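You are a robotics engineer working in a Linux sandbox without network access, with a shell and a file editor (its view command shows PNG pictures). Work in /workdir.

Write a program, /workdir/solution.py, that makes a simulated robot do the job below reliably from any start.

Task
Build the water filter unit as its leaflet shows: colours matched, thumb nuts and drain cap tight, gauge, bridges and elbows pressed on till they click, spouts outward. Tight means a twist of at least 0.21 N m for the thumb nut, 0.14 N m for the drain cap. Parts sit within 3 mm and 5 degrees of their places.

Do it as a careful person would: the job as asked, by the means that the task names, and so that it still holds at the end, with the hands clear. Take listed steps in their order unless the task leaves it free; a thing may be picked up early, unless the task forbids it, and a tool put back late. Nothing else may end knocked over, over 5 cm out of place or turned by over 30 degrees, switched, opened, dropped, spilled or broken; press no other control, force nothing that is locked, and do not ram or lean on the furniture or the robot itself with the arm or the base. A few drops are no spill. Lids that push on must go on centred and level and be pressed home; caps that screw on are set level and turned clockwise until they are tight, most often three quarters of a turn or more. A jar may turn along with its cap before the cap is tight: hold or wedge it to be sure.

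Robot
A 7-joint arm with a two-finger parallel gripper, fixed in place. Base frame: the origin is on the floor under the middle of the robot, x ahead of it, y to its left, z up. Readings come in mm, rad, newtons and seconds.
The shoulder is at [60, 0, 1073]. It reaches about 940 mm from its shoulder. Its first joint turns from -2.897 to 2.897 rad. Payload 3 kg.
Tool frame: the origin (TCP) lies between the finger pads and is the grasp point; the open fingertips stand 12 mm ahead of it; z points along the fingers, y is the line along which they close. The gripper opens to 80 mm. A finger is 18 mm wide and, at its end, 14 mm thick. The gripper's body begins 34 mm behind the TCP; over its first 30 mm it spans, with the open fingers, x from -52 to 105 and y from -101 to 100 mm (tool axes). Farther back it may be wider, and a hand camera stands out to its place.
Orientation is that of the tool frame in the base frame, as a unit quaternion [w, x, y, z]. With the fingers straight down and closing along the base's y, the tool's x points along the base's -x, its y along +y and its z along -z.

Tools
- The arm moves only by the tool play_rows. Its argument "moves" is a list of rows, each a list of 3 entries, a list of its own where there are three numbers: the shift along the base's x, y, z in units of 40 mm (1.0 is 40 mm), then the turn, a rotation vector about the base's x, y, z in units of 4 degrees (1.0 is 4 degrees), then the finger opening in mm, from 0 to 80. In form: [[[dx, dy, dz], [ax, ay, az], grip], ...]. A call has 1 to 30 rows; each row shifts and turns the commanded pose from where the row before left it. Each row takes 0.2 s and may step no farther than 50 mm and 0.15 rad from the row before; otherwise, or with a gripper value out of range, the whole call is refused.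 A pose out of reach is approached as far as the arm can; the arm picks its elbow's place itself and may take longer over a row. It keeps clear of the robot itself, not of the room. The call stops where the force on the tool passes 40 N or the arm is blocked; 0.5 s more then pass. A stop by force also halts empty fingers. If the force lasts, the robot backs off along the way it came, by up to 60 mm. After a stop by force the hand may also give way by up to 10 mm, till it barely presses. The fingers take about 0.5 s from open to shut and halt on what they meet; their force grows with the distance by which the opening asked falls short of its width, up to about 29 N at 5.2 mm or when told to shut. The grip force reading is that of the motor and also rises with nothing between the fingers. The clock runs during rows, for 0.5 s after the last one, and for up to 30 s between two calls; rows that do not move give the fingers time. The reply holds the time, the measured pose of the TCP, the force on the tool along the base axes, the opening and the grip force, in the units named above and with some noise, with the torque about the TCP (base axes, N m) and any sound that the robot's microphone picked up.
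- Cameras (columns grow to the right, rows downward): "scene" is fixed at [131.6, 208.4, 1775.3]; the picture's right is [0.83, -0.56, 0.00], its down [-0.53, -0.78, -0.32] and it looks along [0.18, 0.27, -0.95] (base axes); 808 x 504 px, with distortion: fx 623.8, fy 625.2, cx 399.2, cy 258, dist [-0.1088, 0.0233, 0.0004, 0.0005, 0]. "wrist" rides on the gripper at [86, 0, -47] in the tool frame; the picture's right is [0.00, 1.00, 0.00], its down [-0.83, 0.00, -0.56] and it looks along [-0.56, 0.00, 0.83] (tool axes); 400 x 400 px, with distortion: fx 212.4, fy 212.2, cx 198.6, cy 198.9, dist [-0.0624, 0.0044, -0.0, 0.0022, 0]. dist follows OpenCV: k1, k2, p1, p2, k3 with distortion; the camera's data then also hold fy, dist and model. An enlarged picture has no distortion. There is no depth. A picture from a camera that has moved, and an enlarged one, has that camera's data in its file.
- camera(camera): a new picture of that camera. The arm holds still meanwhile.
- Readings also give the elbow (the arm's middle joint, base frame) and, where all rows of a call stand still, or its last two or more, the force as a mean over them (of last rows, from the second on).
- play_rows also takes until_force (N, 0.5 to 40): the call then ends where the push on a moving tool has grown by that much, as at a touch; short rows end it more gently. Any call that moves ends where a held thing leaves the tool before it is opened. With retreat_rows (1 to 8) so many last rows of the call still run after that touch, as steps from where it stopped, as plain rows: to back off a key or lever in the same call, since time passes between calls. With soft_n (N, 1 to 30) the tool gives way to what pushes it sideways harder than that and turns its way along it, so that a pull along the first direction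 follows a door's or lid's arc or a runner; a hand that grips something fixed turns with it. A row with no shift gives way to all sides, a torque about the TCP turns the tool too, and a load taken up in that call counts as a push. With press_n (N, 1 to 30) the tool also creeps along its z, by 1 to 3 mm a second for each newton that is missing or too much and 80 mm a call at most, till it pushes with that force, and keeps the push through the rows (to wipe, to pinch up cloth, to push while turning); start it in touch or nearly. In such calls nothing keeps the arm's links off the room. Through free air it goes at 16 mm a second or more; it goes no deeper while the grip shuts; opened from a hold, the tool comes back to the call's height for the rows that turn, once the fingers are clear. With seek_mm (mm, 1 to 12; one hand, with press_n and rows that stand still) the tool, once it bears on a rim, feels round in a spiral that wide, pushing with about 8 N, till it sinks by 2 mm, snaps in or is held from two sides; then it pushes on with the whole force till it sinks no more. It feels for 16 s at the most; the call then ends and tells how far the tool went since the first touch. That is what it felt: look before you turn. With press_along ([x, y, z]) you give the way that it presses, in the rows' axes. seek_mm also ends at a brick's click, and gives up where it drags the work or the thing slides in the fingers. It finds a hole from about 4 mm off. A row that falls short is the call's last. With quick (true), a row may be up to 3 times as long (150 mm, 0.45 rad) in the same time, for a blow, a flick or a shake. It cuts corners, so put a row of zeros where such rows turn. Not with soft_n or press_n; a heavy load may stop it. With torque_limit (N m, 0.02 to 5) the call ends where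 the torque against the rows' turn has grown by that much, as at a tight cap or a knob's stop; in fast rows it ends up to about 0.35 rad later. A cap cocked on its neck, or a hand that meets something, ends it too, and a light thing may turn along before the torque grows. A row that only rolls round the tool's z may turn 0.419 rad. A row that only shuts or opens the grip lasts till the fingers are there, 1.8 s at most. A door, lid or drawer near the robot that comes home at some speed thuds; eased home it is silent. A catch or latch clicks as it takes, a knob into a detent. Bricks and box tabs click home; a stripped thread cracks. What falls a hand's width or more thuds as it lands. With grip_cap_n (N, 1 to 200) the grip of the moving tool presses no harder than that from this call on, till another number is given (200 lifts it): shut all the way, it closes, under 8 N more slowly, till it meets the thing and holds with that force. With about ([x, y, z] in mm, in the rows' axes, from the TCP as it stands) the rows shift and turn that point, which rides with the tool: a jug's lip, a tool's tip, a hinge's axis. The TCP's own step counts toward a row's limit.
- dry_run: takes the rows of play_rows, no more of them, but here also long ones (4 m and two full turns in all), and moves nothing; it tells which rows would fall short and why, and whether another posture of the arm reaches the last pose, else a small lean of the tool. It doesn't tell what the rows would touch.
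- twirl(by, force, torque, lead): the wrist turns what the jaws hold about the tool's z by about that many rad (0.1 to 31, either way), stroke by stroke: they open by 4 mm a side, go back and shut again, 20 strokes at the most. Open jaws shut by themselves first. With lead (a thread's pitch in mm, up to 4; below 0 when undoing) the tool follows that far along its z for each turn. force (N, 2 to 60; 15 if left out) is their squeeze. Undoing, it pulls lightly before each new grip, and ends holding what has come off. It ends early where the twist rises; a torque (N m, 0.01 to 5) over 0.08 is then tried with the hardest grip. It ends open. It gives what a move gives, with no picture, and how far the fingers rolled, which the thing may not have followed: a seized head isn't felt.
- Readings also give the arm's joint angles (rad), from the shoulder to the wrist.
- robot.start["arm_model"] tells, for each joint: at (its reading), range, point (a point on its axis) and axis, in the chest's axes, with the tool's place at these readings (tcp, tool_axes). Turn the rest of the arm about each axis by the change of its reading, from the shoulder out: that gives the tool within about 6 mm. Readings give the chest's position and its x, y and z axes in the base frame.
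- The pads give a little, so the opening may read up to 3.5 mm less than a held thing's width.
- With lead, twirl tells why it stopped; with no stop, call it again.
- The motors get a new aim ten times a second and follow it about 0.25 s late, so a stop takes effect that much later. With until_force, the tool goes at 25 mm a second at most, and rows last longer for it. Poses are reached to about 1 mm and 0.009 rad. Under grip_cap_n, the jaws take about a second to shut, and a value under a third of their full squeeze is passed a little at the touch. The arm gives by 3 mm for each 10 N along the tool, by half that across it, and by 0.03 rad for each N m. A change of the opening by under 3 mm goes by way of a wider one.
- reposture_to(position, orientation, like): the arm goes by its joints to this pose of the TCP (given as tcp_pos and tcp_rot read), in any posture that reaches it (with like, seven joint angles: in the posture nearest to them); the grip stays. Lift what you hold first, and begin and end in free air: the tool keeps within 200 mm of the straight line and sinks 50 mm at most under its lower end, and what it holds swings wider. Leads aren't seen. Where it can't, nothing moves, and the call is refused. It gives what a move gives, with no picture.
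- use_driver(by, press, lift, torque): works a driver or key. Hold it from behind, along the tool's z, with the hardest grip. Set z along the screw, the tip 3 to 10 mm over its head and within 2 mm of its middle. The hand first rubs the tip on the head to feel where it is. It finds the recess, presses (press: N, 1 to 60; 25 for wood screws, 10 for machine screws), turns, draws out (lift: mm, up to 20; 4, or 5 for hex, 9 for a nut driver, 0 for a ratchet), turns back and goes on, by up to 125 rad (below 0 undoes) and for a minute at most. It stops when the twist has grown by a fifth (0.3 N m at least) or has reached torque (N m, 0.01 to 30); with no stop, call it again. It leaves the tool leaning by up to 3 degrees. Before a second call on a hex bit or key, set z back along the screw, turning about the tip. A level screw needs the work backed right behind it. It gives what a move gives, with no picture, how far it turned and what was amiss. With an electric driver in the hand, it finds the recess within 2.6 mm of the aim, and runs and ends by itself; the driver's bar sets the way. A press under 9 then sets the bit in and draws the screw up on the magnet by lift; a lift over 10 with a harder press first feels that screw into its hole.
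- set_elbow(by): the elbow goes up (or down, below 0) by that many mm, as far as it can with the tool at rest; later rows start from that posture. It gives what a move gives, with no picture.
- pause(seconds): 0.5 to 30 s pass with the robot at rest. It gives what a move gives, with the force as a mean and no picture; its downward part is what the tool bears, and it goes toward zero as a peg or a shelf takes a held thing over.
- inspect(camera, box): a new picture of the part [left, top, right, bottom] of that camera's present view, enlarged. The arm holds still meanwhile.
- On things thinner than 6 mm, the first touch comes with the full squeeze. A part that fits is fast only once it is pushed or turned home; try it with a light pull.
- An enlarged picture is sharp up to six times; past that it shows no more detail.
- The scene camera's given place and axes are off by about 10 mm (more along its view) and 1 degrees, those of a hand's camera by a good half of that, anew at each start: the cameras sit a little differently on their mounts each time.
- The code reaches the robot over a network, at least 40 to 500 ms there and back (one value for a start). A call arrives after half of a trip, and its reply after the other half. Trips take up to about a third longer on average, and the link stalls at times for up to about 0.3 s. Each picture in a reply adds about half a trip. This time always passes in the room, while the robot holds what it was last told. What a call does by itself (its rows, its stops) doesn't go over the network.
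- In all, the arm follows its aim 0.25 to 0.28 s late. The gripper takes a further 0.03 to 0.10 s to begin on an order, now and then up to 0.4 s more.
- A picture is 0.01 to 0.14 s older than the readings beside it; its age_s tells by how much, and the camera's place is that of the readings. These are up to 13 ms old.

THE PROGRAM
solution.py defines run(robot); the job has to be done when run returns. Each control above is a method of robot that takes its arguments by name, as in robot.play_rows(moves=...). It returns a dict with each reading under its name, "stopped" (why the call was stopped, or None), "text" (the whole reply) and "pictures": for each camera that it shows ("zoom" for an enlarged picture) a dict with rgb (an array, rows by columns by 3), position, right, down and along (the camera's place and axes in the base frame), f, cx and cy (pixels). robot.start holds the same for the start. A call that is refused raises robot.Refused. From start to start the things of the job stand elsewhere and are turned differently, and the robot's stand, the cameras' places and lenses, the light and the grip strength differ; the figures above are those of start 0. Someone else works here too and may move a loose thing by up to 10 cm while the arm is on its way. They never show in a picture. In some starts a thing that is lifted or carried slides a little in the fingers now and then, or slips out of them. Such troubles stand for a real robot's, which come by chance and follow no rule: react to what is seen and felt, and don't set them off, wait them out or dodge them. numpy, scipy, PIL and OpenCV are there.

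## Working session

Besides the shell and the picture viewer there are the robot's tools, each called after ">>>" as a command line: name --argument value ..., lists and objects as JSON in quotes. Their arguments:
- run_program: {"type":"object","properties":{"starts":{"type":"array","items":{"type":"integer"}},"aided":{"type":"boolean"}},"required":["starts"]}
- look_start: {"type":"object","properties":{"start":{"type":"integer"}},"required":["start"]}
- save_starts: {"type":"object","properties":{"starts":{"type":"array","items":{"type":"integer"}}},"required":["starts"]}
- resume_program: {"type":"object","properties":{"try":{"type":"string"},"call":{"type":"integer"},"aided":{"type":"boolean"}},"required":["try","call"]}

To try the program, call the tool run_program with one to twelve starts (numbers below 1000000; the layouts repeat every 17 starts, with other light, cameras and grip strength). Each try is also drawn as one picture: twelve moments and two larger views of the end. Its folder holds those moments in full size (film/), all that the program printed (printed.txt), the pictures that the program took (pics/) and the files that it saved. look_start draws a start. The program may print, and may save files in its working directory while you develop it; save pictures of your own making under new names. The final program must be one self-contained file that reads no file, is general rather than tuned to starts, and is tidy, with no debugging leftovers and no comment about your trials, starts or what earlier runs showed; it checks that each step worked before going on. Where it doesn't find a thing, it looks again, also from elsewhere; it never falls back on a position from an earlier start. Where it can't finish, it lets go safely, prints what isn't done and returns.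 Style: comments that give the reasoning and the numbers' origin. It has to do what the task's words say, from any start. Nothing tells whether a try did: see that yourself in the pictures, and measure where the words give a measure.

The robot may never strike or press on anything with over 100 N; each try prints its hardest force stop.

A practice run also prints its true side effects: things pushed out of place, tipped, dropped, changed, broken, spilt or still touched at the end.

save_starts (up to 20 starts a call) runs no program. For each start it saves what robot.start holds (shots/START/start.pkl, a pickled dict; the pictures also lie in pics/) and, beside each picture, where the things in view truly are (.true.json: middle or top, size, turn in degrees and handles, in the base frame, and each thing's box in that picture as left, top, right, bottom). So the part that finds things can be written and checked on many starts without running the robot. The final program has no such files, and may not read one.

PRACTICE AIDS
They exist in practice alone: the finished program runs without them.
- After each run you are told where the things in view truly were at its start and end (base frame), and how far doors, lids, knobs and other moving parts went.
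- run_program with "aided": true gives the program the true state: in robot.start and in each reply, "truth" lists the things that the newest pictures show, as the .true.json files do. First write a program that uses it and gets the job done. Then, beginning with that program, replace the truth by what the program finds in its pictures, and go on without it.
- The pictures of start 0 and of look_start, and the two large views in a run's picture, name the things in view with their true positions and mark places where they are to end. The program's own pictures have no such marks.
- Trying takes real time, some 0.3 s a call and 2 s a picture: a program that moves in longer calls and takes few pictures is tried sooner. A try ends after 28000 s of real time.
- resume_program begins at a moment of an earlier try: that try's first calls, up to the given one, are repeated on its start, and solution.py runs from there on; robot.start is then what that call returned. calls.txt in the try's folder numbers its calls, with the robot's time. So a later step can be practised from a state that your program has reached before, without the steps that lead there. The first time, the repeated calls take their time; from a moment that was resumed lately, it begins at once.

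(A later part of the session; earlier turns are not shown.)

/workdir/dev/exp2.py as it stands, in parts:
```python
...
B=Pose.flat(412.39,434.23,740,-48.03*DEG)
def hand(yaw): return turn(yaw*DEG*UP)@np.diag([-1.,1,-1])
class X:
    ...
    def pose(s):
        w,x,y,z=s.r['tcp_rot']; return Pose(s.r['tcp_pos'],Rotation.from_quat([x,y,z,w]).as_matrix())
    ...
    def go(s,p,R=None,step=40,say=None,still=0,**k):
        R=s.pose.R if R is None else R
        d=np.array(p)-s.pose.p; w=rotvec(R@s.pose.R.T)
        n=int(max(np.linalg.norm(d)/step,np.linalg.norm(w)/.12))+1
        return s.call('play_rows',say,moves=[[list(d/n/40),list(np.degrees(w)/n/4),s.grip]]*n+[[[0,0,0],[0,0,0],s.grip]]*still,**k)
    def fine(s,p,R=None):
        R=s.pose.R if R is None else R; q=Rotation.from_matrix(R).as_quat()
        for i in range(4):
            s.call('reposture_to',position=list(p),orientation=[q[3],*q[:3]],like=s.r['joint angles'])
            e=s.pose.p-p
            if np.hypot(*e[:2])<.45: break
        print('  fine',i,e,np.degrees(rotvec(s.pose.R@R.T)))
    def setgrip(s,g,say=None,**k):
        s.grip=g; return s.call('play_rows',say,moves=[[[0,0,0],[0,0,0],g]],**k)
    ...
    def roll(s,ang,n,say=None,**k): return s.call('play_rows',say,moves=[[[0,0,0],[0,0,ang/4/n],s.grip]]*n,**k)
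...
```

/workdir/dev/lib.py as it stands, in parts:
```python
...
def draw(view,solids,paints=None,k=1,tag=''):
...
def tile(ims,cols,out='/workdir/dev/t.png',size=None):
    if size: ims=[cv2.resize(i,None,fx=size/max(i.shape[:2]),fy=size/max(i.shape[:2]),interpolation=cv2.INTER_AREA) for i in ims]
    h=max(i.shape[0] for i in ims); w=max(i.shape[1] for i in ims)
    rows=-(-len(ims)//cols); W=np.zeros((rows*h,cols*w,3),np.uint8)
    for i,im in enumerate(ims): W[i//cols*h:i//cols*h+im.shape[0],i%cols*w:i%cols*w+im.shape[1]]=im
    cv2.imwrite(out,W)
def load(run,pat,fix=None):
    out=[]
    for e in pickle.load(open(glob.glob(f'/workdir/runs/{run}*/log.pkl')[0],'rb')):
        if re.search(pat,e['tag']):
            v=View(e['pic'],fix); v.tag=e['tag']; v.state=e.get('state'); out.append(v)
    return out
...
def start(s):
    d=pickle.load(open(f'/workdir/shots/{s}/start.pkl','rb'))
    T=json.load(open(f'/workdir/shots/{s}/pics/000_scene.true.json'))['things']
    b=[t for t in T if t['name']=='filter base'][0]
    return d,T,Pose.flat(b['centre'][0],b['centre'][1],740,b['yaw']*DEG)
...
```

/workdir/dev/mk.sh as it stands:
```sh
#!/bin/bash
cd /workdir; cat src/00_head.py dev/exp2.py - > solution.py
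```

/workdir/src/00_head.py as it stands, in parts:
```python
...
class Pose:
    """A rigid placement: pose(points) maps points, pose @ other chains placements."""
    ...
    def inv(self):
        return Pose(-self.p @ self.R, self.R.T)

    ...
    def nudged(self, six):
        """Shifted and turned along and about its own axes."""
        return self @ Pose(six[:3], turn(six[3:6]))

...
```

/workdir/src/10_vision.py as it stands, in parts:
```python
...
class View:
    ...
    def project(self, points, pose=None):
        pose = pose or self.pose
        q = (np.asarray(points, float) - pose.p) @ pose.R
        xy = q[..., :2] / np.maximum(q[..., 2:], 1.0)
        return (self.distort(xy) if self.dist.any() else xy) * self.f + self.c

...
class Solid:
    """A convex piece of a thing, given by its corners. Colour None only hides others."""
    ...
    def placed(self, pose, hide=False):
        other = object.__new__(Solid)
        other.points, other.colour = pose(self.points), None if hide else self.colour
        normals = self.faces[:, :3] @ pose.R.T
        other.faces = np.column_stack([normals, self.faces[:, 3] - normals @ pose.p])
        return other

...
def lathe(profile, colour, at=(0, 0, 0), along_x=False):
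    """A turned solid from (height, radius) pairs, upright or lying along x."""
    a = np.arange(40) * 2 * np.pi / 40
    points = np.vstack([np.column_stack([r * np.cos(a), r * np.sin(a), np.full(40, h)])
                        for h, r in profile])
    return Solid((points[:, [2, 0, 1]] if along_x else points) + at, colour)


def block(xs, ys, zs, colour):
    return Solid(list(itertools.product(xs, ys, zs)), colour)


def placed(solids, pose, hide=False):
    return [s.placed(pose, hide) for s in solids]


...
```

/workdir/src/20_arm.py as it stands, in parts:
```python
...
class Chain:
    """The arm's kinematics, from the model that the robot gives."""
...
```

>>> resume_program --try "013_start0" --call 530 --aided true

```text
start 0: the program ran to its end; ended at 818 s after 122 calls; force stops 1, the hardest at 40 N; side effects: none; picture: runs/014_start0/film.png
truly, at the start (base frame, mm): filter base middle [412.0, 435.0, 841.0], turned -48.0 degrees; sediment cartridge middle [754.0, 416.0, 814.0], turned 11.0 degrees; carbon cartridge middle [222.0, 319.0, 814.0], turned 159.0 degrees; membrane cartridge middle [605.0, 299.0, 814.0], turned -23.0 degrees; mineral cartridge middle [146.0, 598.0, 814.0], turned 109.0 degrees; seal ring middle [351.0, 679.0, 744.0], turned -45.0 degrees; seal ring middle [272.0, 599.0, 744.0], turned 171.0 degrees; seal ring middle [392.0, 654.0, 744.0], turned 47.0 degrees; seal ring middle [54.0, 622.0, 744.0], turned -137.0 degrees; filter head middle [302.0, 382.0, 757.0], turned -46.0 degrees; pressure gauge middle [440.0, 163.0, 754.0], turned 30.0 degrees; drain cap middle [429.0, 90.0, 749.0], turned -68.0 degrees; thumb nut middle [565.0, 447.0, 748.0], turned 112.0 degrees; thumb nut middle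 [513.0, 199.0, 748.0], turned -30.0 degrees; bridge pipe middle [91.0, 452.0, 755.0], turned -54.0 degrees; bridge pipe middle [532.0, 514.0, 755.0], turned 162.0 degrees
truly, at the end (base frame, mm): filter base middle [412.0, 435.0, 841.0], turned -48.0 degrees; carbon cartridge middle [412.0, 471.0, 840.0], turned -169.0 degrees; membrane cartridge middle [449.0, 430.0, 840.0], turned -78.0 degrees; mineral cartridge middle [487.0, 389.0, 840.0], turned 11.0 degrees; seal ring middle [521.0, 548.0, 744.0], turned 101.0 degrees; filter head middle [430.0, 451.0, 921.0], turned -48.0 degrees; drain cap middle [427.0, 370.0, 777.0], turned 54.0 degrees; thumb nut middle [565.0, 447.0, 748.0], turned 112.0 degrees; thumb nut middle [525.0, 345.0, 934.0], turned -144.0 degrees; bridge pipe middle [533.0, 512.0, 755.0], turned 164.0 degrees; bridge pipe middle [470.0, 587.0, 755.0], turned -49.0 degrees; inlet elbow middle [324.0, 228.0, 755.0], turned -55.0 degrees; outlet elbow middle [366.0, 172.0, 755.0], turned 116.0 degrees; linen napkin middle [680.0, 159.0, 754.0]; filter leaflet middle [613.0, 663.0, 873.0], turned -41.0 degrees; wiping cloth middle [571.0, 45.0, 757.0]

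   torque 0.040
step t 716.5 [141.76  24.63 202.5 ] yaw 142.3 F [0.4, -0.3, 0.5] T [-0.09, 0.06, 0.15] w 29.0 28.9 
   torque 0.053
step t 721.9 [141.69  24.55 202.5 ] yaw 139.4 F [1.9, 0.8, 0.6] T [0.02, 0.05, 0.24] w 29.0 28.8 
   torque 0.077
step t 727.2 [141.69  24.55 202.5 ] yaw 136.5 F [1.7, -0.8, 0.8] T [0.06, 0.0, 0.26] w 29.0 28.9 
   torque 0.083
step t 732.6 [142.26  24.58 202.5 ] yaw 133.3 F [0.0, 0.3, -0.2] T [0.1, -0.09, 0.15] w 29.2 28.7 
   torque 0.053
step t 738.0 [141.55  24.54 202.4 ] yaw 130.5 F [0.0, -0.4, 1.2] T [0.01, 0.03, 0.21] w 29.2 29.4 
   torque 0.062
step t 743.4 [142.12  24.57 202.4 ] yaw 127.4 F [-1.6, 0.7, 0.7] T [0.02, 0.0, 0.13] w 29.2 29.0 
   torque 0.055
step t 748.8 [142.47  24.66 202.3 ] yaw 124.1 F [-0.3, -1.2, 0.2] T [0.11, -0.04, 0.12] w 29.1 28.5 
   torque -0.030
step t 754.1 [141.91  24.49 202.3 ] yaw 121.1 F [3.2, -2.0, 0.3] T [-0.03, 0.02, 0.07] w 28.9 28.2 
   torque -0.050
step t 759.4 [141.19  24.74 202.3 ] yaw 118.2 F [-0.4, 1.1, 0.8] T [-0.02, 0.01, 0.03] w 28.7 27.5 
   torque -0.092
step t 764.8 [141.54  24.68 202.3 ] yaw 115.5 F [-0.4, 0.0, 0.1] T [-0.05, 0.03, 0.25] w 28.6 27.7 
   torque 0.080
step t 770.2 [141.33  24.74 202.3 ] yaw 112.4 F [-0.1, 0.5, 0.8] T [0.1, 0.02, 0.31] w 28.6 27.0 
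   torque 0.135
step t 776.4 [141.62  24.62 202.3 ] yaw 109.5 F [-1.0, 0.7, 1.1] T [0.1, 0.02, 0.19] w 28.6 27.2 
   torque 0.150
step t 781.7 [141.92  24.35 202.2 ] yaw 106.6 F [-7.7, -1.0, 1.7] T [0.0, 0.14, 0.37] w 29.1 28.4 
   torque 0.148
step t 787.1 [142.5   23.96 202.2 ] yaw 103.6 F [-2.0, 0.2, -0.3] T [0.07, -0.15, 0.25] w 29.0 28.1 
   torque 0.125
back t 792.2 [142.43  24.02 202.2 ] yaw 103.6 F [-0.9, -2.0, 0.4] T [0.01, -0.02, -0.07] w 29.0 28.7 
   torque 0.058
back t 797.4 [142.21  24.22 202.2 ] yaw 104.8 F [-0.5, 1.3, -0.1] T [0.02, -0.19, -0.12] w 28.6 28.2 
   torque 0.077
back t 802.5 [142.28  24.16 202.2 ] yaw 105.7 F [-1.6, 0.6, 0.3] T [0.0, 0.05, -0.06] w 28.5 27.9 
   torque 0.110
open t 809.0 [141.45  23.83 202.3 ] yaw 106.1 F [-0.33, 0.06, 0.13] T [-0.01, -0.02, 0.03] w 41.6 0.0 
shut t 810.5 [141.78  24.2  202.3 ] yaw 106.3 F [1.95, 0.45, -0.15] T [0.03, -0.05, 0.04] w 28.6 29.8 
again t 811.5 [141.64  24.19 202.3 ] yaw 105.7 F [-0.6, 1.0, 0.9] T [-0.02, 0.13, 0.02] w 28.6 28.8 ['stopped in row 2: the torque grew by the amount asked; the commanded pose is now the measured one']
0.0975
open t 816.9 [141.71  24.27 202.3 ] yaw 105.6 F [-0.15, 0.01, 0.3] T [0.02, -0.02, 0.05] w 41.9 0.2
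```

```bash
cd /workdir && cat runs/014_start0/printed.txt | cut -c1-200
```

```text
  fine 0 [0.28 0.25 0.2 ] [-0.11  0.3  -0.16]
regrip t 680.4 [141.54  24.83 203.1 ] yaw -50.2 F [0.5, 0.12, 0.14] T [-0.04, -0.02, 0.0] w 28.9 29.0 
turn t 684.9 [141.33  24.74 202.4 ] yaw 150.0 F [-1.1, 0.7, 2.6] T [-0.03, -0.02, 0.0] w 28.9 28.9 
  fine 0 [-0.42 -0.05  0.  ] [-0.26 -0.01  0.1 ]
regrip t 695.4 [141.34  24.6  203.1 ] yaw -50.1 F [-0.2, -0.2, 0.0] T [0.01, -0.07, -0.01] w 29.0 29.6 
turn t 700.3 [141.76  24.63 202.5 ] yaw 150.5 F [0.6, 0.0, 0.2] T [0.02, 0.01, -0.07] w 29.0 29.1 ['stopped in row 20: the torque grew by the amount asked; the commanded pose is now the measured one']
rest -0.035
step t 705.6 [141.76  24.63 202.5 ] yaw 148.3 F [-0.6, -0.8, -1.4] T [0.02, 0.01, 0.06] w 29.0 29.0 
   torque 0.055
step t 711.2 [141.76  24.63 202.5 ] yaw 145.2 F [-0.3, 0.4, 0.0] T [-0.06, -0.03, 0.1] w 29.0 29.1 
   torque 0.040
step t 716.5 [141.76  24.63 202.5 ] yaw 142.3 F [0.4, -0.3, 0.5] T [-0.09, 0.06, 0.15] w 29.0 28.9 
   torque 0.053
step t 721.9 [141.69  24.55 202.5 ] yaw 139.4 F [1.9, 0.8, 0.6] T [0.02, 0.05, 0.24] w 29.0 28.8 
   torque 0.077
step t 727.2 [141.69  24.55 202.5 ] yaw 136.5 F [1.7, -0.8, 0.8] T [0.06, 0.0, 0.26] w 29.0 28.9 
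   torque 0.083
step t 732.6 [142.26  24.58 202.5 ] yaw 133.3 F [0.0, 0.3, -0.2] T [0.1, -0.09, 0.15] w 29.2 28.7 
   torque 0.053
step t 738.0 [141.55  24.54 202.4 ] yaw 130.5 F [0.0, -0.4, 1.2] T [0.01, 0.03, 0.21] w 29.2 29.4 
   torque 0.062
step t 743.4 [142.12  24.57 202.4 ] yaw 127.4 F [-1.6, 0.7, 0.7] T [0.02, 0.0, 0.13] w 29.2 29.0 
   torque 0.055
step t 748.8 [142.47  24.66 202.3 ] yaw 124.1 F [-0.3, -1.2, 0.2] T [0.11, -0.04, 0.12] w 29.1 28.5 
   torque -0.030
step t 754.1 [141.91  24.49 202.3 ] yaw 121.1 F [3.2, -2.0, 0.3] T [-0.03, 0.02, 0.07] w 28.9 28.2 
   torque -0.050
step t 759.4 [141.19  24.74 202.3 ] yaw 118.2 F [-0.4, 1.1, 0.8] T [-0.02, 0.01, 0.03] w 28.7 27.5 
   torque -0.092
step t 764.8 [141.54  24.68 202.3 ] yaw 115.5 F [-0.4, 0.0, 0.1] T [-0.05, 0.03, 0.25] w 28.6 27.7 
   torque 0.080
step t 770.2 [141.33  24.74 202.3 ] yaw 112.4 F [-0.1, 0.5, 0.8] T [0.1, 0.02, 0.31] w 28.6 27.0 
   torque 0.135
step t 776.4 [141.62  24.62 202.3 ] yaw 109.5 F [-1.0, 0.7, 1.1] T [0.1, 0.02, 0.19] w 28.6 27.2 
   torque 0.150
step t 781.7 [141.92  24.35 202.2 ] yaw 106.6 F [-7.7, -1.0, 1.7] T [0.0, 0.14, 0.37] w 29.1 28.4 
   torque 0.148
step t 787.1 [142.5   23.96 202.2 ] yaw 103.6 F [-2.0, 0.2, -0.3] T [0.07, -0.15, 0.25] w 29.0 28.1 
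   torque 0.125
back t 792.2 [142.43  24.02 202.2 ] yaw 103.6 F [-0.9, -2.0, 0.4] T [0.01, -0.02, -0.07] w 29.0 28.7 
   torque 0.058
back t 797.4 [142.21  24.22 202.2 ] yaw 104.8 F [-0.5, 1.3, -0.1] T [0.02, -0.19, -0.12] w 28.6 28.2 
   torque 0.077
back t 802.5 [142.28  24.16 202.2 ] yaw 105.7 F [-1.6, 0.6, 0.3] T [0.0, 0.05, -0.06] w 28.5 27.9 
   torque 0.110
open t 809.0 [141.45  23.83 202.3 ] yaw 106.1 F [-0.33, 0.06, 0.13] T [-0.01, -0.02, 0.03] w 41.6 0.0 
shut t 810.5 [141.78  24.2  202.3 ] yaw 106.3 F [1.95, 0.45, -0.15] T [0.03, -0.05, 0.04] w 28.6 29.8 
again t 811.5 [141.64  24.19 202.3 ] yaw 105.7 F [-0.6, 1.0, 0.9] T [-0.02, 0.13, 0.02] w 28.6 28.8 ['stopped in row 2: the torque grew by the amount asked; the commanded pose is now the measured one'
0.0975
open t 816.9 [141.71  24.27 202.3 ] yaw 105.6 F [-0.15, 0.01, 0.3] T [0.02, -0.02, 0.05] w 41.9 0.2 
```

```bash
cd /workdir && tail -1 runs/013_start0/calls.txt; dev/mk.sh <<'EOF'
def run(robot):
    x=X(robot); x.grip=0
    def truth():
        r=robot.inspect(camera='wrist',box=[100,100,300,300])
        print('      ',[(t['centre'],t['yaw']) for t in r['truth'] if t['name']=='thumb nut' and t['centre'][2]>800] if isinstance(r['truth'],list) else r['truth'])
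    p=B([141.4,24.3,203])
    def regrip(y0,z=203):
        p[2]=740+z
        x.setgrip(42); x.go([*x.pose.p[:2],p[2]],say='up'); x.go(p,hand(y0),say='back'); x.fine(p,hand(y0)); x.setgrip(0,'regrip')
    truth(); regrip(50); truth()
    for i in range(9):
        r=x.roll(-60,6,'turn',press_n=2,torque_limit=.12); truth()
        if r['stopped']: break
        if i%2: regrip(50); truth()
    for lim in (.15,.2,.25,.3,.35,.4,.5):
        regrip(50); truth()
        r=x.roll(-45,30,f'lim {lim}',torque_limit=lim); truth()
    for lim in (.3,.4,.5):
        regrip(50,200.3); truth()
        r=x.roll(-45,30,f'low lim {lim}',torque_limit=lim); truth()
    x.setgrip(42)
EOF
```

```text
530 667.8 s pause
```

>>> resume_program --try "013_start0" --call 530 --aided true

```text
start 0: the program ran to its end; ended at 810 s after 130 calls; force stops 0; side effects: none; picture: runs/015_start0/film.png
truly, at the start (base frame, mm): filter base middle [412.0, 435.0, 841.0], turned -48.0 degrees; sediment cartridge middle [754.0, 416.0, 814.0], turned 11.0 degrees; carbon cartridge middle [222.0, 319.0, 814.0], turned 159.0 degrees; membrane cartridge middle [605.0, 299.0, 814.0], turned -23.0 degrees; mineral cartridge middle [146.0, 598.0, 814.0], turned 109.0 degrees; seal ring middle [351.0, 679.0, 744.0], turned -45.0 degrees; seal ring middle [272.0, 599.0, 744.0], turned 171.0 degrees; seal ring middle [392.0, 654.0, 744.0], turned 47.0 degrees; seal ring middle [54.0, 622.0, 744.0], turned -137.0 degrees; filter head middle [302.0, 382.0, 757.0], turned -46.0 degrees; pressure gauge middle [440.0, 163.0, 754.0], turned 30.0 degrees; drain cap middle [429.0, 90.0, 749.0], turned -68.0 degrees; thumb nut middle [565.0, 447.0, 748.0], turned 112.0 degrees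; thumb nut middle [513.0, 199.0, 748.0], turned -30.0 degrees; bridge pipe middle [91.0, 452.0, 755.0], turned -54.0 degrees; bridge pipe middle [532.0, 514.0, 755.0], turned 162.0 degrees
truly, at the end (base frame, mm): filter base middle [412.0, 435.0, 841.0], turned -48.0 degrees; sediment cartridge middle [316.0, 516.0, 796.0], turned -102.0 degrees; carbon cartridge middle [412.0, 472.0, 840.0], turned -169.0 degrees; membrane cartridge middle [449.0, 430.0, 840.0], turned -78.0 degrees; mineral cartridge middle [487.0, 389.0, 840.0], turned 12.0 degrees; seal ring middle [521.0, 548.0, 744.0], turned 101.0 degrees; seal ring middle [392.0, 654.0, 744.0], turned 47.0 degrees; filter head middle [430.0, 452.0, 921.0], turned -48.0 degrees; pressure gauge middle [349.0, 456.0, 780.0], turned 31.0 degrees; drain cap middle [427.0, 370.0, 777.0], turned 54.0 degrees; thumb nut middle [526.0, 346.0, 934.0], turned -149.0 degrees; bridge pipe middle [91.0, 452.0, 755.0], turned -54.0 degrees; bridge pipe middle [470.0, 587.0, 755.0], turned -49.0 degrees; linen napkin middle [680.0, 159.0, 754.0]; filter leaflet middle [613.0, 663.0, 873.0], turned -41.0 degrees; wiping cloth middle [571.0, 45.0, 757.0]
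 3: the torque grew by the amount asked; the commanded pose is now the measured one']
       [([526.0, 346.0, 934.0], -146.0)]
up t 764.5 [141.42  24.4  201.8 ] yaw -131.8 F [-0.6, 0.1, 0.2] T [-0.01, 0.02, -0.02] w 42.5 0.1 
back t 765.3 [140.36  24.27 204.5 ] yaw -129.9 F [-0.4, -0.2, -0.1] T [-0.02, -0.02, 0.01] w 42.5 0.1 
  fine 0 [-0.02  0.15  0.4 ] [ 0.15 -0.06 -0.1 ]
regrip t 767.7 [141.35  24.32 203.5 ] yaw -130.1 F [0.02, -0.05, 0.1] T [0.14, 0.1, 0.06] w 28.6 29.1 
       [([526.0, 346.0, 934.0], -146.0)]
lim 0.5 t 776.0 [140.57  24.35 203.4 ] yaw -174.7 F [-1.9, 1.4, -0.9] T [-0.03, 0.0, 0.25] w 29.2 28.9 
       [([526.0, 346.0, 934.0], -147.0)]
up t 778.1 [141.    24.23 201.2 ] yaw -174.8 F [0.3, 0.3, 0.0] T [-0.03, 0.03, -0.01] w 42.7 0.0 
back t 780.2 [142.02  25.06 200.  ] yaw -130.1 F [-1.2, -0.4, 0.1] T [-0.02, -0.03, 0.0] w 42.7 0.1 
  fine 3 [ 0.68  0.15 -0.3 ] [0.1  0.05 0.16]
regrip t 785.1 [141.54  24.83 200.8 ] yaw -129.9 F [-0.48, 0.07, 0.22] T [-0.09, -0.2, -0.12] w 28.5 29.3 
       [([526.0, 346.0, 934.0], -147.0)]
low lim 0.3 t 786.4 [141.46  24.89 200.8 ] yaw -132.5 F [-0.8, 0.1, 0.9] T [0.04, 0.07, 0.02] w 28.5 28.7 ['stopped in row 4: the torque grew by the amount asked; the commanded pose is now the measured one']
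       [([526.0, 346.0, 934.0], -147.0)]
up t 788.4 [141.46  24.89 200.8 ] yaw -132.5 F [0.0, -0.2, 0.1] T [-0.01, 0.0, 0.02] w 42.8 0.0 
back t 789.2 [141.17  25.02 199.3 ] yaw -129.7 F [-1.2, 0.4, 0.2] T [-0.01, 0.01, -0.01] w 42.8 0.0 
  fine 3 [0.28 0.45 0.  ] [ 0.05 -0.1   0.16]
regrip t 793.4 [141.46  24.89 200.3 ] yaw -129.9 F [0.16, -0.21, -0.04] T [-0.08, -0.18, -0.05] w 28.8 28.5 
       [([526.0, 346.0, 934.0], -147.0)]
low lim 0.4 t 795.0 [141.54  24.68 200.4 ] yaw -133.6 F [-1.2, 0.1, -0.8] T [-0.07, -0.07, -0.17] w 28.9 28.8 ['stopped in row 4: the torque grew by the amount asked; the commanded pose is now the measured one']
       [([526.0, 346.0, 934.0], -148.0)]
up t 797.1 [141.54  24.68 200.3 ] yaw -133.4 F [0.5, -1.1, -0.8] T [0.0, -0.01, 0.01] w 41.9 0.0 
back t 797.9 [141.23  25.23 200.4 ] yaw -129.9 F [-0.1, -0.2, 0.6] T [0.04, 0.02, -0.02] w 41.9 0.1 
  fine 0 [-0.12 -0.05  0.1 ] [0.   0.   0.05]
regrip t 799.7 [141.49  24.33 200.5 ] yaw -129.9 F [0.34, -0.26, 0.27] T [-0.07, -0.16, -0.03] w 28.5 28.9 
       [([526.0, 346.0, 934.0], -148.0)]
low lim 0.5 t 808.5 [140.92  24.44 200.5 ] yaw -174.7 F [-1.9, 1.2, -0.3] T [0.09, -0.02, 0.13] w 29.1 29.0 
       [([526.0, 346.0, 934.0], -149.0)]
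```

```bash
cd /workdir && cat runs/015_start0/printed.txt | grep -v "^up\|^back\|fine" | cut -c1-170
```

```text
       [([526.0, 346.0, 935.0], -165.0)]
regrip t 678.3 [141.44  23.97 203.3 ] yaw -130.2 F [0.19, -0.31, 0.01] T [0.0, -0.02, 0.0] w 29.1 28.9 
       [([526.0, 346.0, 935.0], -165.0)]
turn t 680.4 [140.48  24.7  203.1 ] yaw 169.9 F [-1.1, 0.8, -0.1] T [0.03, 0.01, 0.05] w 29.1 29.2 
       [([526.0, 346.0, 935.0], 135.0)]
turn t 682.3 [140.65  25.63 202.8 ] yaw 110.0 F [-1.4, 3.9, 2.5] T [-0.06, 0.07, -0.02] w 29.1 28.7 
       [([526.0, 346.0, 935.0], 75.0)]
regrip t 693.4 [141.26  24.67 203.2 ] yaw -129.9 F [0.65, -0.31, 0.19] T [-0.01, -0.01, -0.01] w 28.9 29.1 
       [([526.0, 346.0, 935.0], 75.0)]
turn t 695.3 [140.96  24.94 202.9 ] yaw 170.0 F [-0.2, 0.6, 2.6] T [-0.06, -0.03, -0.02] w 28.9 29.0 
       [([526.0, 346.0, 934.0], 14.0)]
turn t 697.3 [140.87  25.43 202.7 ] yaw 109.7 F [2.0, 2.4, 2.0] T [-0.08, 0.01, 0.01] w 28.9 28.3 
       [([526.0, 346.0, 934.0], -46.0)]
regrip t 708.0 [141.33  24.74 203.3 ] yaw -129.9 F [-0.05, 0.02, 0.13] T [-0.02, -0.01, -0.03] w 29.2 29.0 
       [([526.0, 346.0, 934.0], -46.0)]
turn t 709.9 [140.82  24.93 203.  ] yaw 169.9 F [-1.2, 1.2, 3.0] T [-0.01, 0.0, -0.03] w 29.2 29.0 
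       [([526.0, 346.0, 934.0], -106.0)]
turn t 711.4 [140.47  24.98 202.7 ] yaw 146.3 F [-1.2, 0.9, 0.1] T [0.02, 0.09, 0.05] w 28.8 29.2 ['stopped in row 4: the torque grew by the amount asked; the commanded p
       [([526.0, 346.0, 934.0], -135.0)]
regrip t 721.2 [141.4   24.68 203.2 ] yaw -130.1 F [0.94, -0.44, 0.12] T [0.02, -0.07, 0.01] w 29.1 28.9 
       [([526.0, 346.0, 934.0], -135.0)]
lim 0.15 t 722.3 [141.41  24.54 203.2 ] yaw -130.6 F [0.3, -0.7, -0.3] T [-0.04, -0.02, -0.1] w 29.1 28.9 ['stopped in row 2: the torque grew by the amount asked; the com
       [([526.0, 346.0, 934.0], -137.0)]
regrip t 727.5 [141.41  24.54 203.  ] yaw -129.9 F [0.02, 0.03, 0.09] T [0.11, 0.06, -0.04] w 29.5 29.0 
       [([526.0, 346.0, 934.0], -137.0)]
lim 0.2 t 728.5 [141.41  24.54 203.  ] yaw -130.5 F [0.1, 0.2, 0.3] T [0.07, 0.03, -0.11] w 29.5 29.1 ['stopped in row 2: the torque grew by the amount asked; the command
       [([526.0, 346.0, 934.0], -138.0)]
regrip t 733.1 [141.42  24.4  203.  ] yaw -130.1 F [-0.1, -0.07, 0.3] T [0.1, 0.07, -0.05] w 29.1 29.1 
       [([526.0, 346.0, 934.0], -138.0)]
lim 0.25 t 734.3 [141.41  24.54 203.  ] yaw -130.5 F [-0.3, -0.5, -0.3] T [-0.1, -0.07, -0.05] w 29.1 29.4 ['stopped in row 3: the torque grew by the amount asked; the co
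       [([526.0, 346.0, 934.0], -140.0)]
regrip t 738.9 [141.42  24.4  202.9 ] yaw -129.9 F [0.12, -0.05, 0.08] T [0.06, 0.09, 0.15] w 28.8 28.7 
       [([526.0, 346.0, 934.0], -140.0)]
lim 0.3 t 740.0 [141.42  24.4  202.9 ] yaw -130.1 F [-0.3, 0.2, -0.8] T [0.02, 0.03, 0.06] w 28.7 28.7 ['stopped in row 2: the torque grew by the amount asked; the comman
       [([526.0, 346.0, 934.0], -141.0)]
regrip t 745.1 [141.42  24.4  203.1 ] yaw -129.9 F [-0.06, 0.25, 0.19] T [-0.16, -0.07, 0.05] w 28.8 29.0 
       [([526.0, 346.0, 934.0], -141.0)]
lim 0.35 t 753.5 [140.98  24.66 203.1 ] yaw -174.5 F [-2.0, 2.8, 0.9] T [-0.03, 0.0, 0.28] w 29.4 29.1 
       [([526.0, 346.0, 934.0], -146.0)]
regrip t 761.3 [141.49  24.33 203.3 ] yaw -129.9 F [0.51, 0.01, 0.2] T [-0.02, 0.01, -0.16] w 28.4 29.3 
       [([526.0, 346.0, 934.0], -146.0)]
lim 0.4 t 762.6 [141.41  24.54 203.3 ] yaw -132.0 F [0.2, 0.1, 0.7] T [0.03, 0.02, -0.21] w 28.4 28.6 ['stopped in row 3: the torque grew by the amount asked; the command
       [([526.0, 346.0, 934.0], -146.0)]
regrip t 767.7 [141.35  24.32 203.5 ] yaw -130.1 F [0.02, -0.05, 0.1] T [0.14, 0.1, 0.06] w 28.6 29.1 
       [([526.0, 346.0, 934.0], -146.0)]
lim 0.5 t 776.0 [140.57  24.35 203.4 ] yaw -174.7 F [-1.9, 1.4, -0.9] T [-0.03, 0.0, 0.25] w 29.2 28.9 
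       [([526.0, 346.0, 934.0], -147.0)]
regrip t 785.1 [141.54  24.83 200.8 ] yaw -129.9 F [-0.48, 0.07, 0.22] T [-0.09, -0.2, -0.12] w 28.5 29.3 
       [([526.0, 346.0, 934.0], -147.0)]
low lim 0.3 t 786.4 [141.46  24.89 200.8 ] yaw -132.5 F [-0.8, 0.1, 0.9] T [0.04, 0.07, 0.02] w 28.5 28.7 ['stopped in row 4: the torque grew by the amount asked; the com
       [([526.0, 346.0, 934.0], -147.0)]
regrip t 793.4 [141.46  24.89 200.3 ] yaw -129.9 F [0.16, -0.21, -0.04] T [-0.08, -0.18, -0.05] w 28.8 28.5 
       [([526.0, 346.0, 934.0], -147.0)]
low lim 0.4 t 795.0 [141.54  24.68 200.4 ] yaw -133.6 F [-1.2, 0.1, -0.8] T [-0.07, -0.07, -0.17] w 28.9 28.8 ['stopped in row 4: the torque grew by the amount asked; the
       [([526.0, 346.0, 934.0], -148.0)]
regrip t 799.7 [141.49  24.33 200.5 ] yaw -129.9 F [0.34, -0.26, 0.27] T [-0.07, -0.16, -0.03] w 28.5 28.9 
       [([526.0, 346.0, 934.0], -148.0)]
low lim 0.5 t 808.5 [140.92  24.44 200.5 ] yaw -174.7 F [-1.9, 1.2, -0.3] T [0.09, -0.02, 0.13] w 29.1 29.0 
       [([526.0, 346.0, 934.0], -149.0)]
```

```bash
cd /workdir
cat > dev/ih.py <<'EOF'
exec(open('/workdir/dev/lib.py').read())
fix=pickle.load(open('/workdir/dev/fix1.pkl','rb')); print(fix)
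fx=np.array(fix[:6]) if not isinstance(fix,(dict,tuple)) else None
def tp(st):
    w,x,y,z=st['tcp_rot']; return Pose(st['tcp_pos'],Rotation.from_quat([x,y,z,w]).as_matrix())
ims=[]
for name,col in (('sed','orange'),('mem','teal'),('min','green')):
    S=[lathe([(24.4,22.2),(120.2,22.2)],col),lathe([(0,22),(24.4,22)],'white'),lathe([(120.2,22),(126,22),(130,18)],'white'),lathe([(130,7),(148.7,7)],'white')]
    for tag in ('pre','held'):
        v=load('010',f'{name}_{tag}',fx)[0]; T=tp(v.state)
        P0=Pose(T.p-[0,0,120])
        x,share=fit([v],S,[col],lambda x:P0.nudged([*x,0]),np.zeros(5),[3,3,3,.1,.1],reaches=(10,6,4,2.5,1.2,.8))
        P=P0.nudged([*x,0]); H=T.inv()@P
        print(name,tag,'world tilt',np.degrees(P.tilt).round(1),'axis in tool',H.R[:,2],'grip pt in tool',H([0,0,120]),share)
        ims.append(draw(v,placed(S,P),[col]))
tile(ims,6)
EOF
python3 dev/ih.py
```

```text
(array([ 1.3 ,  1.97, -0.79, -0.01, -0.  , -0.01]), array([413.88, 435.57, 744.59]), np.float64(-0.83830219883585))
sed pre world tilt 2.5 axis in tool [-0.17 -0.02 -0.98] grip pt in tool [ 0.57 -1.29  1.53] 0.7890625
sed held world tilt 1.2 axis in tool [-0.21 -0.02 -0.98] grip pt in tool [ 1.38 -2.29  2.65] 0.8709677419354839
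mem pre world tilt 0.3 axis in tool [-0.01 -0.01 -1.  ] grip pt in tool [ 1.96 -2.6   1.89] 0.9448818897637795
mem held world tilt 0.4 axis in tool [-0.01 -0.   -1.  ] grip pt in tool [ 2.27 -2.33  2.  ] 0.9883720930232558
min pre world tilt 0.2 axis in tool [-0. -0. -1.] grip pt in tool [ 1.62 -1.56  2.3 ] 0.8692307692307693
min held world tilt 0.5 axis in tool [-0.01 -0.   -1.  ] grip pt in tool [ 1.06 -2.19  3.33] 0.9883720930232558
```

```bash
cd /workdir
cat dev/armview.py; cat > dev/fing.py <<'EOF'
exec(open('/workdir/dev/lib.py').read())
fix=pickle.load(open('/workdir/dev/fix1.pkl','rb'))[0]
d,T,B=start(0); C=Chain(d); print(C.low,C.high,C.zero); print(C.points); print(C.axes); print(C.tool.p,C.tool.R)
def tp(st):
    w,x,y,z=st['tcp_rot']; return Pose(st['tcp_pos'],Rotation.from_quat([x,y,z,w]).as_matrix())
def fingers(w):
    S=[]
    for s in (-1,1):
        S.append(Solid([(x,s*(w/2+y),z) for x in(-9,9) for y,z in [(0,12),(14,12),(0,-10),(15,-10)]],'black'))
        S.append(Solid([(x,s*(w/2+y),z) for x in(-10,10) for y,z in [(5,-6),(16,-3),(20,-34),(40,-34)]],'white'))
    S.append(block((-31,31),(-102,102),(-126,-34),'red'))
    return S
ims=[]
for run,tag in (('011','r3_held'),('010','min_held'),('011','head_left'),('012','bridge_held')):
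    v=load(run,tag,fix)[0]; P=tp(v.state)
    im=cv2.resize(v.rgb[...,::-1],None,fx=1.6,fy=1.6,interpolation=cv2.INTER_CUBIC)
    for s in placed(fingers(v.state['width']),P):
        h=cv2.convexHull(((v.project(s.points)+.5)*1.6).astype(np.float32)).astype(np.int32); cv2.polylines(im,[h],True,(255,0,255),1)
    ims.append(im)
tile(ims,2)
EOF
python3 dev/fing.py
```

```text
from lib import *
d,T,B=start(0); ch=Chain(d)
v=View(d['pictures']['scene']); f=scene_fix(v,T)
def arm_balls(q):
    P,A,p,R=[a[0] for a in ch.forward(q)]
    W=P[5]; fore=A[4]; j6=A[5]; z=R[:,2]; out=unit(P[6]-W-((P[6]-W)@z)*z)
    T=Pose(p,R)
    S=[block((-31,31),(-102,102),(-126,-34),'a').placed(T),block((-52,-31),(-22,22),(-95,-40),'b').placed(T),block((68,105),(-21,21),(-75,-40),'c').placed(T)]
    F6=Pose(W,np.column_stack([out,np.cross(j6,out),j6]))
    S+=[lathe([(-44,49),(44,49)],'d').placed(F6), lathe([(-289,44),(-100,44)],'e').placed(T)]
    F5=Pose(W,np.column_stack([np.cross(j6,fore),j6,fore]))
    S+=[block((-52,52),(40,130),(-52,52),'f').placed(F5),lathe([(-384,55),(-200,55)],'g').placed(F5)]
    return S,T
ims=[]
for v in load('006','hand',f):
    S,T=arm_balls(v.state['joint angles']); print(T.p-v.state['tcp_pos'])
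    im=draw(v,S,tag=v.tag); ims.append(im)
tile(ims,2)
[-2.86 -1.73 -2.86  0.1  -2.86 -0.58 -3.65] [2.86 1.73 2.86 3.04 2.86 3.12 2.08] [ 1.16 -0.48  0.52  2.65  0.29  0.94  1.45]
[[  60.1    0.  1073.2]
 [  60.1    0.  1073.2]
 [   1.3 -133.9 1353.3]
 [ -10.7  -59.3 1386.5]
 [   8.4  297.  1222.2]
 [   8.4  297.  1222.2]
 [  18.9  384.4 1115.2]]
[[ 0.    0.    1.  ]
 [-0.92  0.4   0.  ]
 [-0.19 -0.42  0.89]
 [-0.97 -0.05 -0.23]
 [ 0.1   0.8  -0.59]
 [-0.99  0.12  0.  ]
 [ 0.    0.   -1.  ]]
[  18.9  384.4 1015.2] [[-1.  0.  0.]
 [ 0.  1.  0.]
 [ 0.  0. -1.]]
```

View /workdir/dev/t.png

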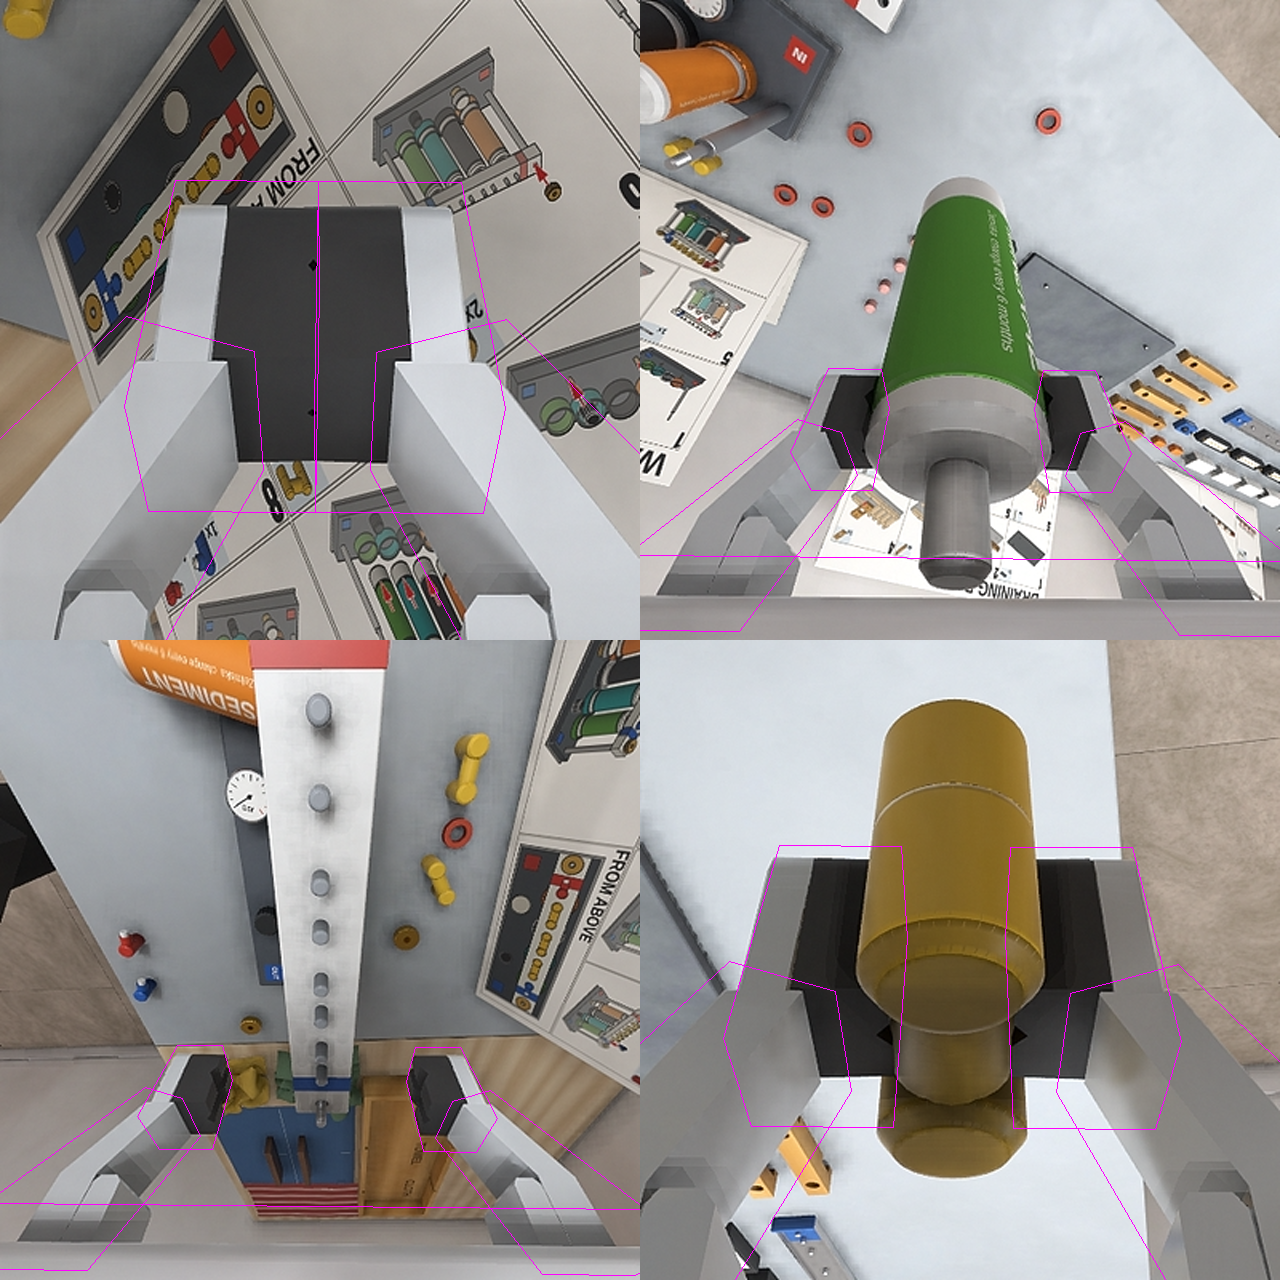

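```bash
cd /workdir && df -h . /tmp | cat; free -g | cat; ls runs/012_start0/pics | head -5; cat runs/012_start0/pics/$(ls runs/012_start0/pics | grep json | head -1) | head -c 900; du -sh runs; python3 - <<'EOF'
import pickle
d=pickle.load(open('/workdir/shots/3/start.pkl','rb'))
print(d.keys()); print({k:v for k,v in d['pictures']['wrist'].items() if k!='rgb'}); print(d['text'][:1500])
for s in range(17):
    d=pickle.load(open(f'/workdir/shots/{s}/start.pkl','rb')); print(s,d['tcp_pos'],d['tcp_rot'],d['pictures']['scene']['position'],d['pictures']['scene']['along'])
EOF
```

```text
Filesystem      Size  Used Avail Use% Mounted on
/dev/vda        252G  1.7G   80G   3% /
/dev/vda        252G  1.7G   80G   3% /
               total        used        free      shared  buff/cache   available
Mem:               3           0           3           0           0           3
Swap:              0           0           0
346_zoom.json
346_zoom.png
353_zoom.json
353_zoom.png
357_zoom.json
{"position": [373.1, 513.9, 1053.7], "right": [0.7445, 0.6676, 0.0033], "down": [0.5506, -0.6168, 0.5625], "along": [0.3777, -0.4169, -0.8268], "f": 186.5, "cx": 202.0, "cy": 199.8, "age_s": 0.095}245M	runs
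dict_keys(['stopped', 'text', 'time_s', 'tcp_pos', 'tcp_rot', 'force', 'torque', 'width', 'grasp_force', 'joint angles', 'elbow', 'chest position', 'chest axes', 'pictures', 'arm_model'])
{'position': array([ 279.5,  141.9, 1089.2]), 'right': array([-2.e-04,  1.e+00, -1.e-03]), 'down': array([8.258e-01, 8.000e-04, 5.640e-01]), 'along': array([ 5.640e-01, -7.000e-04, -8.258e-01]), 'f': 212.4, 'cx': 198.6, 'cy': 198.9, 'fy': 212.2, 'dist': array([-0.0624,  0.0044, -0.    ,  0.0022,  0.    ]), 'model': 'radial', 'age_s': 0.129}
time_s: 0.0
tcp_pos: [364.9, 140.8, 1041.9]
tcp_rot: [0.0, 0.0, 1.0, 0.0]
force: [-1.2, -0.3, 0.6]
torque: [0.01, 0.0, -0.01]
width: 80.4
grasp_force: 0.1
joint angles: [0.426, -0.646, 0.007, 2.754, 0.005, 1.033, 0.428]
elbow: [-55.3, -51.5, 1375.0]
chest position: [0.1, 0.0, 1072.9]
chest axes: [[1.0, 0.0, 0.0], [0.0, 1.0, 0.0], [0.0, 0.0, 1.0]]
0 [18.8, 384.4, 1015.0] [0.0, 0.0, 1.0, 0.0] [ 131.6  208.4 1775.3] [ 0.1799  0.2654 -0.9472]
1 [125.1, 534.5, 1010.8] [0.0, 0.0, 1.0, 0.001] [ 105.7  327.6 1756.2] [ 0.3584  0.0885 -0.9294]
2 [371.1, 312.3, 1072.1] [0.0, 0.0, 1.0, 0.0] [ 471.3    9.9 1789.3] [-0.0182  0.2491 -0.9683]
3 [364.9, 140.8, 1041.9] [0.0, 0.0, 1.0, 0.0] [ 339.1  276.2 1726.8] [ 0.1883  0.1364 -0.9726]
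4 [544.1, -44.5, 1060.0] [0.0, 0.0, 1.0, 0.0] [ 601.4   65.3 1783.7] [-0.0721  0.2602 -0.9629]
5 [426.1, 232.2, 1059.6] [0.0, 0.0, 1.0, 0.0] [ 264.9  265.2 1700.9] [-0.0744  0.4011 -0.913 ]
6 [-78.5, 464.9, 1044.2] [0.0, 0.0, 1.0, 0.0] [  43.   369.6 1776.3] [ 0.2861  0.1572 -0.9452]
7 [434.5, 98.7, 998.6] [0.0, 0.0, 1.0, 0.0] [  11.5  340.3 1750.6] [ 0.3102  0.1443 -0.9396]
8 [217.6, 406.4, 1090.6] [0.0, 0.001, 1.0, 0.0] [ 363.5    7.9 2074. ] [-0.0988  0.3806 -0.9194]
9 [536.1, 10.6, 1019.6] [0.0, 0.0, 1.0, 0.0] [ 425.9  257.1 1751.8] [ 0.1049  0.1183 -0.9874]
10 [445.8, 66.5, 1047.6] [0.0, 0.0, 1.0, 0.0] [ 424.3   53.5 1816. ] [ 0.0823  0.1444 -0.9861]
11 [405.6, 304.4, 1013.1] [0.0, 0.0, 1.0, 0.0] [  12.8  466.4 1703.9] [ 0.2415  0.0547 -0.9689]
12 [181.9, 507.7, 1010.4] [0.0, 0.0, 1.0, 0.0] [ 335.6  121.  1736.9] [ 0.1984  0.141  -0.9699]
13 [185.3, 477.2, 995.5] [0.0, 0.0, 1.0, 0.0] [ -11.3  259.2 2096.4] [ 0.2337  0.136  -0.9627]
14 [480.5, -2.8, 1028.7] [0.0, 0.0, 1.0, 0.0] [ 441.5   65.9 1760.3] [ 0.0257  0.1286 -0.9914]
15 [-22.8, 394.6, 1000.8] [0.0, 0.0, 1.0, 0.0] [ 261.9  429.2 1752.6] [-0.0837  0.1615 -0.9833]
16 [431.0, -18.3, 1016.9] [0.0, 0.0, 1.0, 0.0] [ 435.6  127.  1800.1] [ 0.0576  0.1131 -0.9919]
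```

```bash
cd /workdir && cat dev/cal1.py; cat > dev/ih.py <<'EOF'
exec(open('/workdir/dev/lib.py').read())
fx=pickle.load(open('/workdir/dev/fix1.pkl','rb'))[0]
def tp(st):
    w,x,y,z=st['tcp_rot']; return Pose(st['tcp_pos'],Rotation.from_quat([x,y,z,w]).as_matrix())
def fingers(w):
    S=[]
    for s in (-1,1):
        S.append(Solid([(x,s*(w/2+y),z) for x in(-8,8) for y,z in [(0,12),(13.5,12),(0,-8),(14,-8)]],None))
        S.append(Solid([(x,s*(w/2+y),z) for x in(-10,10) for y,z in [(7,-5),(15,-1),(20,-37),(38,-37)]],None))
    return S
ims=[]
def go(run,tag,S,col,g):
    v=load(run,tag,fx)[0]; T=tp(v.state); v.hiders=placed(fingers(v.state['width']),T)
    P0=Pose(T.p-[0,0,g])
    x,share=fit([v],S,[col],lambda x:P0.nudged([*x,0]),np.zeros(5),[2,2,2,.05,.05],reaches=(4,2.5,1.2,.8))
    P=P0.nudged([*x,0]); H=T.inv()@P
    print(tag,'tilt',np.degrees(P.tilt).round(1),'grip pt in tool',H([0,0,g]),round(share,2), 'mount',(T.inv()@v.given).p)
    ims.append(draw(v,placed(S,P)+v.hiders,[col]))
for name,col in (('mem','teal'),('min','green')):
    S=[lathe([(24.4,22.2),(120.2,22.2)],col),lathe([(0,22),(24.4,22)],'white'),lathe([(120.2,22),(126,22),(130,18)],'white'),lathe([(130,7),(148.7,7)],'white')]
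    go('010',name+'_held',S,col,120)
for t in('r2','r4'): go('011',t+'_held',[lathe([(0,13),(.5,13.5),(7.3,13.5),(7.8,13)],'red')],'red',13.5)
go('012','nut_held',[lathe([(5.5,15),(15,15)],'brass')],'brass',15)
for t,c in(('blue','blue'),('red','red')): go('012',t+'_held',[lathe([(0,8.5),(28,8.5),(30,6.5)],c)],c,20)
tile(ims,4)
EOF
python3 dev/ih.py
```

```text
from lib import *
x=pickle.load(open('fix0.pkl','rb'))
vs=load('005','v._(in|out)',x[:6])+load('004','v[0-3]_(in|out)',x[:6])
def labels(a,b,w,z): return [block((s*a-w,s*a+w),(b-w,b+w),(z-.05,z),c) for s,c in((-1,'red'),(1,'blue'))]
S=labels(134,-36,12,22); B=Pose.flat(x[6],x[7]+.2,x[8]+.3,x[9])
M=[]
for v in vs:
    P,N,C=outline(v,placed(S,B),['red','blue']); uv=v.project(P); o,f=find_edges(v,uv,N,C,5)
    M.append((v,B.inv()(P[f]),N[f],(uv+N*o[:,None])[f],v.px_per_mm(P.mean(0))))
def res(y,mask):
    y=y*mask; out=[]
    for v,P,N,E,s in M:
        c=np.column_stack([np.sign(P[:,0])*134,np.full(len(P),-36),P[:,2]])
        Q=c+(P-c)*(1+y[10])+np.outer(np.sign(P[:,0]),[y[11],0,0])
        uv=v.project(B.nudged([y[6],y[7],y[8],0,y[15],y[9]])(Q),v.given.nudged(x[:6]+y[:6]))
        xy=(uv-v.c)/v.f
        uv=xy*(1+y[12]+y[13]*(xy**2).sum(1,keepdims=True))*[1,1+y[14]]*v.f+v.c
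        out.append(((uv-E)*N).sum(1)/s)
    return out
for free in ([],[10,11],[10,11,12],[10,11,12,13,14,15]):
    mask=np.zeros(16); mask[:10]=1; mask[free]=1
    r=least_squares(lambda y:np.concatenate(res(y,mask)),np.zeros(16),loss='soft_l1',f_scale=.3,x_scale=[1,1,1,.01,.01,.01,1,1,1,.01,.01,1,.01,.01,.01,.01])
    y=r.x*mask; print(free,np.std(r.fun).round(3),(x[:6]+y[:6])*[1,1,1,57.3,57.3,57.3],B.p+y[6:9],(y[10:]*[12,1,100,100,100,57.3]))
    print(np.array([np.std(a) for a in res(y,mask)]))
    if free==[10,11]: pickle.dump((x[:6]+y[:6],B.nudged([y[6],y[7],y[8],0,0,y[9]]).p,x[9]+y[9]),open('fix1.pkl','wb'))
mem_held tilt 0.4 grip pt in tool [ 0.55 -1.01 -0.21] 1.0 mount [ 85.32  -0.94 -47.12]
min_held tilt 0.3 grip pt in tool [-0.96 -0.95  1.36] 0.99 mount [ 86.26  -0.68 -46.96]
r2_held tilt 0.6 grip pt in tool [ 0.5  -0.75  0.1 ] 0.99 mount [ 85.21  -0.69 -47.07]
r4_held tilt 0.5 grip pt in tool [ 0.33 -0.6  -0.37] 0.99 mount [ 86.53  -0.6  -46.96]
nut_held tilt 0.3 grip pt in tool [-1.28 -0.75  1.55] 0.94 mount [ 85.7   -0.87 -46.82]
blue_held tilt 0.5 grip pt in tool [-0.47 -1.    0.15] 0.63 mount [ 86.71  -0.62 -47.1 ]
red_held tilt 0.7 grip pt in tool [-1.57 -0.09  0.65] 0.94 mount [ 86.33  -0.03 -47.54]
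```

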